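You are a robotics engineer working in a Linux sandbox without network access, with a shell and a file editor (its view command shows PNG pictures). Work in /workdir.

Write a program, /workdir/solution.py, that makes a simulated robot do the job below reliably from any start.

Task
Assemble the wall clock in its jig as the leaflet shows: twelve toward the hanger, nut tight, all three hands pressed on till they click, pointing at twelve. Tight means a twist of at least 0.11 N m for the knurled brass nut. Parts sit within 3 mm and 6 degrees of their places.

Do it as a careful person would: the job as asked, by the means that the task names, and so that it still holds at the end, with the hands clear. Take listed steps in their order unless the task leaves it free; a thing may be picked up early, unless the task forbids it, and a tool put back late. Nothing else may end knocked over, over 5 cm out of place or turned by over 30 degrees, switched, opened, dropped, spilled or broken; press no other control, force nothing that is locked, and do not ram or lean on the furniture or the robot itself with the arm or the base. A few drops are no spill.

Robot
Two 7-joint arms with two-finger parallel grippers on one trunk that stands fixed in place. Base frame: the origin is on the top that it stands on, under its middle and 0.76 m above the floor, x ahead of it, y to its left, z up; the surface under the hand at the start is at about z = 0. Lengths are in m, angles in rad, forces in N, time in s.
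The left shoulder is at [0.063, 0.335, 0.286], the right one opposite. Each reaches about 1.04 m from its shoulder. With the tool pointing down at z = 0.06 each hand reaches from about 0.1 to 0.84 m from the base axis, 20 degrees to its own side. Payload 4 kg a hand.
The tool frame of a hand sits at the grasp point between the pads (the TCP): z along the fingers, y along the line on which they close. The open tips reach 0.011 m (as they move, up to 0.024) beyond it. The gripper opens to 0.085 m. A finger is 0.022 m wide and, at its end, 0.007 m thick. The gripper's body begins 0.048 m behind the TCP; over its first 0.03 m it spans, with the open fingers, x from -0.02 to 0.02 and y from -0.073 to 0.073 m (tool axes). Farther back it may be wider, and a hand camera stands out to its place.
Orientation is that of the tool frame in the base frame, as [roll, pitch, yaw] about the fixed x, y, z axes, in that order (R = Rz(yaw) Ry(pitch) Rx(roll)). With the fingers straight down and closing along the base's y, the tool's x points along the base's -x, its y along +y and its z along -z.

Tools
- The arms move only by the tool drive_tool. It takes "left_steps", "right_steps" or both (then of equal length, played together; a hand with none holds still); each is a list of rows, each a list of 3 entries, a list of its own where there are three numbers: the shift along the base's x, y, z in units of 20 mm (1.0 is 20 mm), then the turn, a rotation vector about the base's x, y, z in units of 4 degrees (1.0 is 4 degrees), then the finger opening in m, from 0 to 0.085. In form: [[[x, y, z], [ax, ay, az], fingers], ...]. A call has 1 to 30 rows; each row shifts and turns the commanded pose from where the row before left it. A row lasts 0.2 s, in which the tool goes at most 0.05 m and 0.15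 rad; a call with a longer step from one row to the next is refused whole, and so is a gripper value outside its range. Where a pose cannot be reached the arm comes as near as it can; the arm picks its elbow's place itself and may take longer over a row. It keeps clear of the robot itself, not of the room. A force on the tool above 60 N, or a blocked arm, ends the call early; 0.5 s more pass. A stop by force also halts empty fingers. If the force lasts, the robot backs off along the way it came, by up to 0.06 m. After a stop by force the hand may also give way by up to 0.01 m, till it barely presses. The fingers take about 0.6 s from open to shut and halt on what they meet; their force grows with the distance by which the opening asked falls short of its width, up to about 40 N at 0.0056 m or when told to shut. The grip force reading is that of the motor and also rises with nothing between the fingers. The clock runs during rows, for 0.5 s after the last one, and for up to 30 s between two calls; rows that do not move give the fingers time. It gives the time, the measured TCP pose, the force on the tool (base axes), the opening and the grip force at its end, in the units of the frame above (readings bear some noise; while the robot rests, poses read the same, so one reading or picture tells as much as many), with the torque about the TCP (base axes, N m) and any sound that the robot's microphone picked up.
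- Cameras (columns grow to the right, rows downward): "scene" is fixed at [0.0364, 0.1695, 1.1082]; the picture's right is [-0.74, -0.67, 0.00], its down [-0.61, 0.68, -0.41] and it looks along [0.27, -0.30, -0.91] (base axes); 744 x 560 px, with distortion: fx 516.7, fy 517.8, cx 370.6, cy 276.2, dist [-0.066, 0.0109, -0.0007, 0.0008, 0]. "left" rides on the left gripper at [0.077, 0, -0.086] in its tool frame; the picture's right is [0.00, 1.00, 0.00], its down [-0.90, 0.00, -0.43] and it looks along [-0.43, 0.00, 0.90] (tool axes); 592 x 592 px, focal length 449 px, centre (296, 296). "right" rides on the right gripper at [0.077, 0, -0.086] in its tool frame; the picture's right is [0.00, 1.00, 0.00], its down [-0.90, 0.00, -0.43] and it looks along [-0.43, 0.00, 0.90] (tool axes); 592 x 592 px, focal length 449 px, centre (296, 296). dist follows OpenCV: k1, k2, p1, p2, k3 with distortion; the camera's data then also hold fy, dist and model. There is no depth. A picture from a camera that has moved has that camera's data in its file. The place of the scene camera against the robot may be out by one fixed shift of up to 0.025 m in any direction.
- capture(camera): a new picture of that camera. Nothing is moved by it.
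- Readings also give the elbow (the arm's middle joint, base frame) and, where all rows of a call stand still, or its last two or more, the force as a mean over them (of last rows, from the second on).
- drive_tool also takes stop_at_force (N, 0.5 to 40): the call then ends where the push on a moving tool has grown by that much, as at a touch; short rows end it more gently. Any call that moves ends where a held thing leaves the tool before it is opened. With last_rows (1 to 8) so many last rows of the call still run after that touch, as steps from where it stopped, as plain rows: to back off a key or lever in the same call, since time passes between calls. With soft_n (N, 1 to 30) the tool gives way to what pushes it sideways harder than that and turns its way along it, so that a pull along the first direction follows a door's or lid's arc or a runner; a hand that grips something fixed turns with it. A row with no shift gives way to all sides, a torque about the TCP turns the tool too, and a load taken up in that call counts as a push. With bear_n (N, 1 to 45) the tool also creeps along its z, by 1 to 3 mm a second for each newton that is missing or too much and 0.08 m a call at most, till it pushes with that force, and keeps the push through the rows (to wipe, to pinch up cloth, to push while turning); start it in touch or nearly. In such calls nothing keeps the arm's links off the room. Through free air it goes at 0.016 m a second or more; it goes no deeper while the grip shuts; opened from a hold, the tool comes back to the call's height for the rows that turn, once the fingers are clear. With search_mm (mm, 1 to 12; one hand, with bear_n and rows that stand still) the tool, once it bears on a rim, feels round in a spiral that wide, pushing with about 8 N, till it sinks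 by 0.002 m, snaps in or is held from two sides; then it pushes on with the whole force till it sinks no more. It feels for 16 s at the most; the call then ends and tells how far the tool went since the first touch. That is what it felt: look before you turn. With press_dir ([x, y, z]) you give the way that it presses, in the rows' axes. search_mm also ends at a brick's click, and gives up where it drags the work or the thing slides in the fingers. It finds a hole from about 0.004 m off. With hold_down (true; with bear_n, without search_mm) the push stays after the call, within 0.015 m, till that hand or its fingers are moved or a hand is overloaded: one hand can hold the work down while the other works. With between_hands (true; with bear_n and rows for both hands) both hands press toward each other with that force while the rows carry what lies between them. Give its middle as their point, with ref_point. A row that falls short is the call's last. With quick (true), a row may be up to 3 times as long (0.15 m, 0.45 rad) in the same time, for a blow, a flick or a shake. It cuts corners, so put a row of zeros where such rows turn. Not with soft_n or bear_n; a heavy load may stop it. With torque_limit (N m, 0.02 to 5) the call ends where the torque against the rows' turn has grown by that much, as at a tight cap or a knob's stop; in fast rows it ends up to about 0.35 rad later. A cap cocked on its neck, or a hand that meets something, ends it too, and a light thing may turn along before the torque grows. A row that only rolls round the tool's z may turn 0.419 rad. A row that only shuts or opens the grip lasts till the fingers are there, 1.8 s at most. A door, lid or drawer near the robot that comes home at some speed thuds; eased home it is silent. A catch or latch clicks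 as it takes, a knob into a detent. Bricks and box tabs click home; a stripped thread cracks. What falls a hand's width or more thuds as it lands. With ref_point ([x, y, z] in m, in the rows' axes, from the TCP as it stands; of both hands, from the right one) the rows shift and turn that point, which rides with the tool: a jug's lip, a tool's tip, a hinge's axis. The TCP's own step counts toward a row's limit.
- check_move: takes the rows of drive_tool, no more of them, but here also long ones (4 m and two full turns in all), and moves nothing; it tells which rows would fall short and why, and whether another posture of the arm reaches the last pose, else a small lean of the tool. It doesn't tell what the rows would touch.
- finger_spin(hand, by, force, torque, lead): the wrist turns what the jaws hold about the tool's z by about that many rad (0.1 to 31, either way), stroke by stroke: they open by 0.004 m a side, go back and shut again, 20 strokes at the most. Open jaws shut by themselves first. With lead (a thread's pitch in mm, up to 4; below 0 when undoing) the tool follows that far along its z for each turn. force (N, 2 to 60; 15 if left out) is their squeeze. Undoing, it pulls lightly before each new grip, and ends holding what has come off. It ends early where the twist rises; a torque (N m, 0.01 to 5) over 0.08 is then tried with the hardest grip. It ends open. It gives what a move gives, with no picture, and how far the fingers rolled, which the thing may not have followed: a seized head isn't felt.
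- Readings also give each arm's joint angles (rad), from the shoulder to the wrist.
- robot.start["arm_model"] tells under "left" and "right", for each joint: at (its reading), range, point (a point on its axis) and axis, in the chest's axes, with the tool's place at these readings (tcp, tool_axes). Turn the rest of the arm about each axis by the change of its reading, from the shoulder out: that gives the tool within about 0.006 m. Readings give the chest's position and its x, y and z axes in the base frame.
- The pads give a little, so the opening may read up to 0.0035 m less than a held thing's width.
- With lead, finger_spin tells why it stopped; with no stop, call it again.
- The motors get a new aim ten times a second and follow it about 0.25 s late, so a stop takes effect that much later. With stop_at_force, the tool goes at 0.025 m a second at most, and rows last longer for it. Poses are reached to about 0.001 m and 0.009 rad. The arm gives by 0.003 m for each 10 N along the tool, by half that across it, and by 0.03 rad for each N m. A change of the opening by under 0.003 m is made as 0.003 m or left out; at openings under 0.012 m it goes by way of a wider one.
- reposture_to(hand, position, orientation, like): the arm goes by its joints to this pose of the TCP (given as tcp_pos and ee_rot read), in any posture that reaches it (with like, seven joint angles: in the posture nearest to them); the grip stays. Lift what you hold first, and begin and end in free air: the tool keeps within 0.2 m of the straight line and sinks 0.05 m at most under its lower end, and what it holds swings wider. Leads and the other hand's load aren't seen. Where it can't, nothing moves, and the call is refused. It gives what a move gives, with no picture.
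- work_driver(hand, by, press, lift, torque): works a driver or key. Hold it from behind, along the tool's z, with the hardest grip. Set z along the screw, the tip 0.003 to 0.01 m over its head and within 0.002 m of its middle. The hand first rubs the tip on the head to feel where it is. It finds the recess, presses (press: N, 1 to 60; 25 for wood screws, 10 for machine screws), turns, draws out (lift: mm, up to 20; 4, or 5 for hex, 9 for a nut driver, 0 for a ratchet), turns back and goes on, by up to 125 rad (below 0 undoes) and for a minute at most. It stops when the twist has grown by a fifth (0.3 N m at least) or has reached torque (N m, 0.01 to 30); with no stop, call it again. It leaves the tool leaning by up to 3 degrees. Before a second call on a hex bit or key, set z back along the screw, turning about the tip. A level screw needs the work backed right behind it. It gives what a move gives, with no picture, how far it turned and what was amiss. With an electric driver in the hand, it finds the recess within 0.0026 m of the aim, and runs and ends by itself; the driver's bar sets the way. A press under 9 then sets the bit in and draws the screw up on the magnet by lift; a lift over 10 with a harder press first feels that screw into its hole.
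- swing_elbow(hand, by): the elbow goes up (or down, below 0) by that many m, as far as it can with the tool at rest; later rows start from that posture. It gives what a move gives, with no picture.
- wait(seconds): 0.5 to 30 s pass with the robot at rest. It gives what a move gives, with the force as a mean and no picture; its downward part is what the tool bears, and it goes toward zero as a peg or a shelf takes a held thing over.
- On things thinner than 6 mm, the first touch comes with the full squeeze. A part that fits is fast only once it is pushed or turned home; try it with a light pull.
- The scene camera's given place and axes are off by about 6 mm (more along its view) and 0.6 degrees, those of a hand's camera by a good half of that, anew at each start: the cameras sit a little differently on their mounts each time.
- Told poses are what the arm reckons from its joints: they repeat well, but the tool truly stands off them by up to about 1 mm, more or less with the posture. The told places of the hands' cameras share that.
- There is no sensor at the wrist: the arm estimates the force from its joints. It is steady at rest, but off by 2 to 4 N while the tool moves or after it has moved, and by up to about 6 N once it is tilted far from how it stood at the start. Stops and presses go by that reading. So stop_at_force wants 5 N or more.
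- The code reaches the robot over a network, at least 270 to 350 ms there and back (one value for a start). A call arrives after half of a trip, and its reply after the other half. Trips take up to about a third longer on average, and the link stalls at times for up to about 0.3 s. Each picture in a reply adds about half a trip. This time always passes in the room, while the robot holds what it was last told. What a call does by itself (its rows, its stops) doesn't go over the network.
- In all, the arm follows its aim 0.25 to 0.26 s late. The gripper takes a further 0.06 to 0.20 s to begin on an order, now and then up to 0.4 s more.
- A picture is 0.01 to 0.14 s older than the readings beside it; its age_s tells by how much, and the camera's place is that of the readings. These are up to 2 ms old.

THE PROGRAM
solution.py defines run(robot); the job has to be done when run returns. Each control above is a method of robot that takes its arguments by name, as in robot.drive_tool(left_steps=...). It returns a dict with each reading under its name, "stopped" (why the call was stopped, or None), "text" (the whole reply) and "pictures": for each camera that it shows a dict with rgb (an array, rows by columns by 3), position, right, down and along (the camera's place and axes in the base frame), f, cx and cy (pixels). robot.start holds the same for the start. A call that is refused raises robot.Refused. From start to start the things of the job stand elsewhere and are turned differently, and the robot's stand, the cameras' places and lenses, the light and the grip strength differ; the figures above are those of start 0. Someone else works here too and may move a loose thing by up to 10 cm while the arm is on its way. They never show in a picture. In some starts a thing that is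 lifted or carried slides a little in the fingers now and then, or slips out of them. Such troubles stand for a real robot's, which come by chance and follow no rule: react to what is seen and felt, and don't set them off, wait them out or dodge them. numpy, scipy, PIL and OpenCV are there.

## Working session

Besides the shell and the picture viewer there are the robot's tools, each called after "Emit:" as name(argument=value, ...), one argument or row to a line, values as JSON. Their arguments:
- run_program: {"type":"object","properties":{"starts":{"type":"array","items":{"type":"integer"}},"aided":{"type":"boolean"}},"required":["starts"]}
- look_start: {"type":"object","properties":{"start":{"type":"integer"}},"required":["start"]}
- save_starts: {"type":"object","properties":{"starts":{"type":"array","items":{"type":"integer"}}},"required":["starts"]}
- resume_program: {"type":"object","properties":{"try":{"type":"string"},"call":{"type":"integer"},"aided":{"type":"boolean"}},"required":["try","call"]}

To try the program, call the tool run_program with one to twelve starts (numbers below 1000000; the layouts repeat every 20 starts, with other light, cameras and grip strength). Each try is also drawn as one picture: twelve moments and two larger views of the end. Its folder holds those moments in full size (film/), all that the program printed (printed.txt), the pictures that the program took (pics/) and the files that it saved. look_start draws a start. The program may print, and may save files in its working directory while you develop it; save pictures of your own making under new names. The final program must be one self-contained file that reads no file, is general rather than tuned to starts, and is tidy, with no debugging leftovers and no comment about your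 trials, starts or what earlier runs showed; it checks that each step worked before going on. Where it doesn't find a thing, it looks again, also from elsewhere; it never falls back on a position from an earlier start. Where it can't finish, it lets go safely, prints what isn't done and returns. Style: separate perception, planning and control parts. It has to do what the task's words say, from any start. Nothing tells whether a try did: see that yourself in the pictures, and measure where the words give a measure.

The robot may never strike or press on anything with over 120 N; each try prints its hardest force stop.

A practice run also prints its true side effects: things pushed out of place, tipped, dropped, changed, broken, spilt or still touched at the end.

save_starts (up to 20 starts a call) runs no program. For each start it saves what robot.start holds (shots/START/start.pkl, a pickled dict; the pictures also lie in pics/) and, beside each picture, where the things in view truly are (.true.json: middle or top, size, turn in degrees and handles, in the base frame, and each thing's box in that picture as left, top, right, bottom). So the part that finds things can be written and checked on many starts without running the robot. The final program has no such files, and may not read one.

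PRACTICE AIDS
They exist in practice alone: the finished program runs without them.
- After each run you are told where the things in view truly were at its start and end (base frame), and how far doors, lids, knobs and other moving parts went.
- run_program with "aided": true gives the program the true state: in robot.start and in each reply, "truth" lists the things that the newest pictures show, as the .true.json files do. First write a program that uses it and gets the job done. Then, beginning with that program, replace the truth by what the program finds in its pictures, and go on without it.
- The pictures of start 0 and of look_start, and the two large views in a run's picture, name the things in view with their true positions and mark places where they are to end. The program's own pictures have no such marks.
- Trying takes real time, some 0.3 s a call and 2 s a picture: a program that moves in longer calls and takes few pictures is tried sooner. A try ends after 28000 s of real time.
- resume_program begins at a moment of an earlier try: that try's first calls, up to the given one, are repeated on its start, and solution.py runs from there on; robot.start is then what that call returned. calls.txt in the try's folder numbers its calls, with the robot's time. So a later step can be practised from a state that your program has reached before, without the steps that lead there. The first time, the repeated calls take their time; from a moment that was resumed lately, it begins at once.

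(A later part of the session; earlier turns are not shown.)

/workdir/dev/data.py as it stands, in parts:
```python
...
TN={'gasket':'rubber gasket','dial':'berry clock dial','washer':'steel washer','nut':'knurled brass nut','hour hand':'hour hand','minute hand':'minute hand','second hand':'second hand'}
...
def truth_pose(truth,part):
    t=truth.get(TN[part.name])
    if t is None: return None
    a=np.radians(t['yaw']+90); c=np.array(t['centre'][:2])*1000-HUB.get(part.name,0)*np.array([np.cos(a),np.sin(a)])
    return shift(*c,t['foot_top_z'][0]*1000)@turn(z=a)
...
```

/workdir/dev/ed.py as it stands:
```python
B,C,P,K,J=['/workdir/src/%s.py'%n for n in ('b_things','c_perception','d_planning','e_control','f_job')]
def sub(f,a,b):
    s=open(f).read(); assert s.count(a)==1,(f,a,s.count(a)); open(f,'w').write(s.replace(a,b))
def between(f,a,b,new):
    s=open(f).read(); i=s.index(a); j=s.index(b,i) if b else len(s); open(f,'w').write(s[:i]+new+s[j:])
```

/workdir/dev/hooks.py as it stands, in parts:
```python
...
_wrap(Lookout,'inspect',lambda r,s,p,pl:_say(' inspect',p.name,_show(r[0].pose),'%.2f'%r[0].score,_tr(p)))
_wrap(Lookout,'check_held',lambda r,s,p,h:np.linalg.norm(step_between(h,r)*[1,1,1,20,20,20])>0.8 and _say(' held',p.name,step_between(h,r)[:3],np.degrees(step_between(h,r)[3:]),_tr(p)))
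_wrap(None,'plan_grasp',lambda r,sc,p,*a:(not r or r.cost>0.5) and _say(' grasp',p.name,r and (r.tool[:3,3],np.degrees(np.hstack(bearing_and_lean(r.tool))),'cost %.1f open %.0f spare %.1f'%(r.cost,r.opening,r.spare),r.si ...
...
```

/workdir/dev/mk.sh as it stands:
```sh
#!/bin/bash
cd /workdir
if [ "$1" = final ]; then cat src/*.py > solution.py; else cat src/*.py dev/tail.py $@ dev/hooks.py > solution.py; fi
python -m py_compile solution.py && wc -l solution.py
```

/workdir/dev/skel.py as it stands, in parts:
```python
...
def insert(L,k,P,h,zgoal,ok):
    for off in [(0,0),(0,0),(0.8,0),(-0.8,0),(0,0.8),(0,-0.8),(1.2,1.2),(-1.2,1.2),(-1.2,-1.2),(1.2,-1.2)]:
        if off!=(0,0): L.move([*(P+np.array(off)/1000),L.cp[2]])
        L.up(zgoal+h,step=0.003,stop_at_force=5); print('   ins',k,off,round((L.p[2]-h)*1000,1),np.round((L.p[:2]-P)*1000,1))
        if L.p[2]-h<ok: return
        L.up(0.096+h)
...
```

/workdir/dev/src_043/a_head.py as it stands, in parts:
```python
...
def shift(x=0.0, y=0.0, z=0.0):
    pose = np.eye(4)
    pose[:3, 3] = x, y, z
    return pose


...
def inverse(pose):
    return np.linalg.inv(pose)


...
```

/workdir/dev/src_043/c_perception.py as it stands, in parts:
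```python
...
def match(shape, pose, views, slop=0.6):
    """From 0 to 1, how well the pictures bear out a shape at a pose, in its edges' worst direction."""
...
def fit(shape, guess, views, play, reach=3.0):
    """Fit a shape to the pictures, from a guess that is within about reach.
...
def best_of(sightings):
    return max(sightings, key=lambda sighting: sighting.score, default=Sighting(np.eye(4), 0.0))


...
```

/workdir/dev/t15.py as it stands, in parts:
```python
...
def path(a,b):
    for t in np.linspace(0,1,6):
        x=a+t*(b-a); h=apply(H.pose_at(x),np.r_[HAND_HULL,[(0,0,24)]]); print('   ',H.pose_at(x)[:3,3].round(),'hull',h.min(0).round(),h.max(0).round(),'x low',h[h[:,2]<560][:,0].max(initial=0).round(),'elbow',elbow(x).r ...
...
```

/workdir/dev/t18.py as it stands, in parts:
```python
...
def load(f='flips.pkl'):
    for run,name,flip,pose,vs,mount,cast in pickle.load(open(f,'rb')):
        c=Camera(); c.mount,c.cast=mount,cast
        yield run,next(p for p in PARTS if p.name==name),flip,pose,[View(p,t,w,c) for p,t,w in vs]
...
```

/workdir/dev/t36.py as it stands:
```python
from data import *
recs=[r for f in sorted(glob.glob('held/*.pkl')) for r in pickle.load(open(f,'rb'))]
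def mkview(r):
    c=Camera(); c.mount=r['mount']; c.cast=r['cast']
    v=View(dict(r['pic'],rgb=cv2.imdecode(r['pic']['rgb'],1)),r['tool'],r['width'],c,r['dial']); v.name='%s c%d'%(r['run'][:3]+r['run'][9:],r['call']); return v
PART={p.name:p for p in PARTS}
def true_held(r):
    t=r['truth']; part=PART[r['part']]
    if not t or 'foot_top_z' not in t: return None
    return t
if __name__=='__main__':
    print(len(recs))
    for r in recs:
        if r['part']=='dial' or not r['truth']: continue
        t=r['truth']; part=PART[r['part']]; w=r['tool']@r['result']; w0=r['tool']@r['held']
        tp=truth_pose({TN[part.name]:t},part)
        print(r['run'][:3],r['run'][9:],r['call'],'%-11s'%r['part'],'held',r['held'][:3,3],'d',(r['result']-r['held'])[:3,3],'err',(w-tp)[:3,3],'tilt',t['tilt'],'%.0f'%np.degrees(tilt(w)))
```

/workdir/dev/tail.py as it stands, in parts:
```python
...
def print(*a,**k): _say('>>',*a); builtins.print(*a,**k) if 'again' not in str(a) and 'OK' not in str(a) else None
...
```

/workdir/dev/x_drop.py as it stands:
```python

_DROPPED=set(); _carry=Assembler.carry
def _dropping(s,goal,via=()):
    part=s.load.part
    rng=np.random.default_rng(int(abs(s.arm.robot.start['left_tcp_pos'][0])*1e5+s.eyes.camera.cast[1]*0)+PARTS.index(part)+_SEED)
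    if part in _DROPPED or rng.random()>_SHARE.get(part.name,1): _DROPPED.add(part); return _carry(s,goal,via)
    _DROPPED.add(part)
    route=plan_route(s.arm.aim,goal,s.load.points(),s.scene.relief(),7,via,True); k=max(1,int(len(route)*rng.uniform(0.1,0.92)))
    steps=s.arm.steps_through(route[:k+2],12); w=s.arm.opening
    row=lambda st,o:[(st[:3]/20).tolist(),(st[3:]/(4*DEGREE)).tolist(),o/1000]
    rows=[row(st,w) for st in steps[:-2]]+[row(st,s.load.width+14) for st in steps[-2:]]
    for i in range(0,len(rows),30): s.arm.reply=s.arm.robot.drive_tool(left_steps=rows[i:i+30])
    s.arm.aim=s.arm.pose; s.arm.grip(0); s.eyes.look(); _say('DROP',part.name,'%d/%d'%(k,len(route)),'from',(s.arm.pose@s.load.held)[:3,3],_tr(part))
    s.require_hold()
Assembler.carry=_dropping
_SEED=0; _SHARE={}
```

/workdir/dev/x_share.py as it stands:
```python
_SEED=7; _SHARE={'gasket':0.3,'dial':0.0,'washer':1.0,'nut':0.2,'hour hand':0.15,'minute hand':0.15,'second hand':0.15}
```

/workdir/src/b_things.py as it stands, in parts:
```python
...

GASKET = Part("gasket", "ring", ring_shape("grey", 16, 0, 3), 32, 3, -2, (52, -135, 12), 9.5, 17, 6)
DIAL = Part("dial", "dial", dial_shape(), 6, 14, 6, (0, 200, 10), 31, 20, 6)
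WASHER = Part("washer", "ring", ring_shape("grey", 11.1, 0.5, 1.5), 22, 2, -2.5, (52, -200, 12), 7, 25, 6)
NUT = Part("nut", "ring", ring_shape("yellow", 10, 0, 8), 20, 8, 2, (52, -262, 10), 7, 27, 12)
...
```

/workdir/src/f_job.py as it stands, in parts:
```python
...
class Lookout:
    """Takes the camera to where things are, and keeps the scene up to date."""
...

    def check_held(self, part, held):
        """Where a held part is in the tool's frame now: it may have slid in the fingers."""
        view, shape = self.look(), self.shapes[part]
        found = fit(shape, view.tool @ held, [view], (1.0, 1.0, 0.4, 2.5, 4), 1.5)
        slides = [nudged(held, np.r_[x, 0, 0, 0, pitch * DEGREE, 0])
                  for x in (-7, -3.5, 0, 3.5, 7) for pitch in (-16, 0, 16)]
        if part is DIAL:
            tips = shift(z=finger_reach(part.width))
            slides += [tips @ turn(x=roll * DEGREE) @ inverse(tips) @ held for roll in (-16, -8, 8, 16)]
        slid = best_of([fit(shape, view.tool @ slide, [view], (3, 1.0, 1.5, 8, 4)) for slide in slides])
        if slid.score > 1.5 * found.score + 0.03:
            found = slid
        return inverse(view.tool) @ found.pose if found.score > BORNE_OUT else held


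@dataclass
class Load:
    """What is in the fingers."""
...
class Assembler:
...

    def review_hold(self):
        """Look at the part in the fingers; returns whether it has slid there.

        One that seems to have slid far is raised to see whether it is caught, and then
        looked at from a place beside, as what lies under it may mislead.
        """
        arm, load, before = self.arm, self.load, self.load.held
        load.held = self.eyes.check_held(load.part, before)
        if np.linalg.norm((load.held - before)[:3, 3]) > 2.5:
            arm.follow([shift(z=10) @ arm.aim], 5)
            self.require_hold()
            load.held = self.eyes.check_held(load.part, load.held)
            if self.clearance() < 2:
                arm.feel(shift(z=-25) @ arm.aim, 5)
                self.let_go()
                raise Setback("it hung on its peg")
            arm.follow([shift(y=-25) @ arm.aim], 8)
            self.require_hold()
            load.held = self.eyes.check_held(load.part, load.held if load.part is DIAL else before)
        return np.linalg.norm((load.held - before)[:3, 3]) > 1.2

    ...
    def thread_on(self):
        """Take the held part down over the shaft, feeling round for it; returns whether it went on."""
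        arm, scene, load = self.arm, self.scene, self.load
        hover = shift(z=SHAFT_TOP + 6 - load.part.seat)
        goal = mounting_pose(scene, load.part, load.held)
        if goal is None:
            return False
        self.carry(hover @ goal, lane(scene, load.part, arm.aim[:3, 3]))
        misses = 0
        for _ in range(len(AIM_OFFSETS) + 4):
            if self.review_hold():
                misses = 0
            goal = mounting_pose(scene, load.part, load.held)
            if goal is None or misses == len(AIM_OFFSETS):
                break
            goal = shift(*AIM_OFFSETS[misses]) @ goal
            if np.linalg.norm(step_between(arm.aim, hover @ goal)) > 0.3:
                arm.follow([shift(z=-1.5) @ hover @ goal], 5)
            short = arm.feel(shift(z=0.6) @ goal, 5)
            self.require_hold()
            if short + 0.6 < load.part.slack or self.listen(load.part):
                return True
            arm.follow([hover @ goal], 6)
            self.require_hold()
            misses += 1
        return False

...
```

```bash
cd /workdir/dev; cat > t37.py <<'E'
from t36 import *
prev=None
for r in recs:
    if r['part']=='dial': continue
    later=prev is not None and np.allclose(prev['result'],r['held']); prev=r
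    part=PART[r['part']]; v=mkview(r); sh=part.shape; held=r['held']; T=v.tool
    h0=fit(sh,T@held,[v],(1.0,1.0,0.4,2.5,4),1.5)
    hz=best_of([fit(sh,T@shift(z=z)@held,[v],(0.25,1.0,1.5,2.5,4),1.5) for z in (-2.5,0,2.5)])
    d=lambda s:(inverse(T)@s.pose-held)[:3,3]
    if abs(d(h0)[0])>0.8 or abs(d(hz)[2])>1.3 and (later or hz.score>h0.score):
        print(v.name,'later' if later else 'first','%-11s'%r['part'],'nom %.2f'%match(sh,T@held,[v]),'h0',d(h0),'%.2f'%h0.score,'hz',d(hz),'%.2f'%hz.score,flush=True)
E
python t37.py
```

```text
039810 c43 first gasket      nom 0.16 h0 [-1.  -0.1 -0.1] 0.48 hz [-0.4 -0.1 -0.9] 0.48
039810 c289 first second hand nom 0.09 h0 [-0.9  0.  -0.1] 0.35 hz [-0.1  0.  -1.2] 0.35
039810 c291 later second hand nom 0.22 h0 [ 1.  -0.1  0.2] 0.54 hz [-0.1 -0.1  2.1] 0.53
040811 c348 first washer      nom 0.23 h0 [-1.1  0.2  0.3] 0.57 hz [-0.7  0.3 -0.3] 0.58
040811 c350 later washer      nom 0.41 h0 [-0.1 -0.   0.1] 0.43 hz [-0.2 -0.   1.7] 0.49
040811 c368 first nut         nom 0.11 h0 [-0.9  0.2 -0.1] 0.61 hz [-0.2  0.1 -1. ] 0.60
040812 c83 first washer      nom 0.20 h0 [-0.9  0.4 -0. ] 0.52 hz [-0.1  0.4 -1.1] 0.48
040813 c247 first second hand nom 0.11 h0 [-0.9  0.2 -0.1] 0.62 hz [-0.1  0.2 -1.3] 0.62
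040814 c89 later washer      nom 0.10 h0 [-1.5 -0.  -0.2] 0.49 hz [ 0.  -0.  -2.3] 0.50
040814 c110 later nut         nom 0.01 h0 [1.6 0.2 0.5] 0.41 hz [-0.1  0.   3. ] 0.47
040814 c194 first hour hand   nom 0.22 h0 [-0.9 -0.2 -0.1] 0.46 hz [-0.1 -0.1 -1.2] 0.46
040817 c85 later washer      nom 0.10 h0 [-1.5  0.  -0.4] 0.44 hz [-0.1 -0.  -2. ] 0.49
040821 c107 later nut         nom 0.10 h0 [-1.   0.1 -0.1] 0.45 hz [-0.1  0.1 -1. ] 0.44
043811 c113 later washer      nom 0.40 h0 [ 0.1 -0.1  0.1] 0.47 hz [-0.3 -0.2  1.5] 0.49
043811 c134 later nut         nom 0.06 h0 [1.7 0.6 0.5] 0.38 hz [-0.1  0.1  3. ] 0.48
043811 c244 later nut         nom 0.01 h0 [1.7 0.2 0.1] 0.07 hz [-0.2  0.1 -4.2] 0.48
043830 c214 first washer      nom 0.28 h0 [-1.1  0.   0.1] 0.49 hz [-0.9  0.  -0.2] 0.49
043830 c216 later washer      nom 0.36 h0 [-0.  -0.   0.1] 0.36 hz [-0.2 -0.1  1.7] 0.47
043830 c220 later washer      nom 0.20 h0 [ 0.6 -0.2  0. ] 0.35 hz [-0.1 -0.   2. ] 0.45
043831 c139 first washer      nom 0.13 h0 [-1.5 -0.3  0.2] 0.63 hz [-1.1 -0.3 -0.4] 0.62
043831 c141 later washer      nom 0.39 h0 [ 0.2 -0.1  0. ] 0.44 hz [-0.3 -0.1  1.3] 0.44
043831 c166 later nut         nom 0.03 h0 [1.5 0.1 0.5] 0.42 hz [0.  0.1 2.5] 0.46
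043831 c225 later nut         nom 0.10 h0 [-0.5 -0.1 -0.1] 0.15 hz [ 0.1 -0.1 -1.3] 0.16
043831 c251 later nut         nom 0.01 h0 [ 1.4 -0.   0.1] 0.07 hz [-0.2 -0.  -4.9] 0.53
043832 c45 first gasket      nom 0.16 h0 [1.1 0.3 0.2] 0.47 hz [0.2 0.2 1.4] 0.46
043832 c197 first nut         nom 0.14 h0 [-0.8  0.2 -0.1] 0.53 hz [-0.1  0.3 -1. ] 0.52
043834 c45 first gasket      nom 0.14 h0 [-1.7 -0.  -0.2] 0.47 hz [-0.5 -0.  -2.1] 0.45
043834 c84 first washer      nom 0.32 h0 [-0.9  0.   0.1] 0.56 hz [-0.3 -0.  -0.8] 0.53
043834 c110 first washer      nom 0.05 h0 [-2.2 -0.   0.2] 0.67 hz [-0.7 -0.  -2.2] 0.60
043834 c138 first nut         nom 0.02 h0 [-1.8 -0.1 -0.3] 0.53 hz [-0.3 -0.  -2.3] 0.54
043834 c239 first hour hand   nom 0.11 h0 [-1.4  0.  -0.1] 0.54 hz [-0.1  0.  -2.1] 0.53
043834 c268 first minute hand nom 0.15 h0 [-1.3 -0.1  0. ] 0.56 hz [-0.2 -0.  -1.6] 0.55
043835 c112 later washer      nom 0.38 h0 [ 0.  -0.1  0.1] 0.40 hz [-0.2 -0.1  1.6] 0.47
043837 c125 first washer      nom 0.20 h0 [-1.3 -0.2  0.1] 0.69 hz [-0.8 -0.2 -0.5] 0.68
043837 c127 later washer      nom 0.38 h0 [ 0.3 -0.2  0. ] 0.47 hz [-0.2 -0.1  1.5] 0.50
043838 c144 later washer      nom 0.42 h0 [ 0.2 -0.2  0.1] 0.46 hz [-0.3 -0.1  1.5] 0.50
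```

```bash
cd /workdir; grep -n "class Load" -B2 -A8 src/f_job.py; python - <<'E'
import sys; sys.path.insert(0,'dev')
from ed import *
sub(J,'''    def check_held(self, part, held):
        """Where a held part is in the tool's frame now: it may have slid in the fingers."""
''','''    def check_held(self, part, held, known):
        """Where a held part is in the tool's frame now: it may have slid in the fingers.

        One view hardly tells a shift along the fingers from one across them. Where the part's
        place was known from a look before, it is a slide, and that goes along them.
        """
''')
sub(J,'''            found = slid
        return inverse''','''            found = slid
        if known and part is not DIAL and abs((inverse(view.tool) @ found.pose - held)[0, 3]) > 1.2:
            sunk = best_of([fit(shape, view.tool @ shift(z=z) @ held, [view], (0.25, 1.0, 1.5, 2.5, 4), 1.5)
                            for z in (-5, -2.5, 2.5)])
            found = sunk if sunk.score > 0.9 * found.score else found
        return inverse''')
sub(J,"    def review_hold(self):","    def review_hold(self, known=False):")
sub(J,"self.eyes.check_held(load.part, before)","self.eyes.check_held(load.part, before, known)")
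sub(J,"self.eyes.check_held(load.part, load.held)\n","self.eyes.check_held(load.part, load.held, known)\n")
sub(J,"load.held if load.part is DIAL else before)","load.held if load.part is DIAL else before, known)")
sub(J,"            if self.review_hold():","            if self.review_hold(known=True):")
sub('/workdir/dev/hooks.py' if 'check_held' in open('/workdir/dev/hooks.py').read() else '/workdir/dev/tail.py',"'check_held',lambda r,s,p,h:","'check_held',lambda r,s,p,h,k:")
E
cat > dev/t38.py <<'E'
from t36 import *
class A: pass
prev=None
for r in recs:
    if r['part']=='dial': continue
    later=prev is not None and np.allclose(prev['result'],r['held']); prev=r
    if not later or np.linalg.norm((r['result']-r['held'])[:3,3])<0.9: continue
    part=PART[r['part']]; v=mkview(r); L=Lookout(None); L.look=lambda:v
    new=L.check_held(part,r['held'],True); tp=truth_pose({TN[part.name]:r['truth']},part)
    print(v.name,r['part'],'old',(r['result']-r['held'])[:3,3],'new',(new-r['held'])[:3,3],'err',(v.tool@new-tp)[:3,3])
E
cd dev; python t38.py; pgrep -f mkheld | wc -l; ls held | wc -l
```

```text
277-
278-@dataclass
279:class Load:
280-    """What is in the fingers."""
281-    part: Part
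282-    held: np.ndarray        # its pose in the tool's frame
283-    width: float
284-
285-    def points(self):
286-        """Points on it and on the gripper, in the tool's frame."""
287-        skin = self.part.shape.skin[::11 if self.part is DIAL else 3]
039810 c291 second hand old [ 1.  -0.1  0.2] new [ 1.  -0.1  0.2] err [-1.1 -0.  -0.8]
040814 c89 washer old [-1.5 -0.  -0.2] new [ 0.  -0.  -2.3] err [-0.8 -1.3 -0.1]
040814 c110 nut old [1.6 0.2 0.5] new [-0.1  0.   3. ] err [-0.7 -1.9 -0. ]
040817 c85 washer old [-1.5  0.  -0.4] new [-0.  -0.1 -2.4] err [-0.8 -1.   0.5]
040821 c107 nut old [-1.   0.1 -0.1] new [-1.   0.1 -0.1] err [ 0.4  0.8 -1. ]
043811 c134 nut old [1.7 0.6 0.5] new [-0.1  0.1  3. ] err [ 0.8 -1.4 -0. ]
043811 c219 nut old [-0.2  1.1  1. ] new [-0.2  1.1  1. ] err [ 1.4 -0.4  1.9]
043811 c244 nut old [-1.5  0.1 -2.8] new [-0.2  0.1 -4.2] err [ 1.3 -1.3  0.2]
043831 c166 nut old [1.5 0.1 0.5] new [-0.1  0.1  2.7] err [-1.1 -0.9  0.2]
043831 c225 nut old [-7.5 -0.3 -1.8] new [-7.5 -0.3 -1.8] err [ 6.1 -0.9 -8.8]
043831 c251 nut old [-1.2  0.  -3.6] new [-0.1 -0.  -5.1] err [-0.8 -1.1 -0.4]
0
34
```

```bash
cd /workdir; python - <<'E'
import sys; sys.path.insert(0,'dev')
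from ed import *
sub(B,"(52, -135, 12), 9.5, 17, 6)","(52, -135, 12), 9.5, 17, 8)")
sub(B,"(52, -200, 12), 7, 25, 6)","(52, -200, 12), 7, 25, 8)")
E
dev/mk.sh dev/x_drop.py dev/x_share.py
```

```text
2038 solution.py
```

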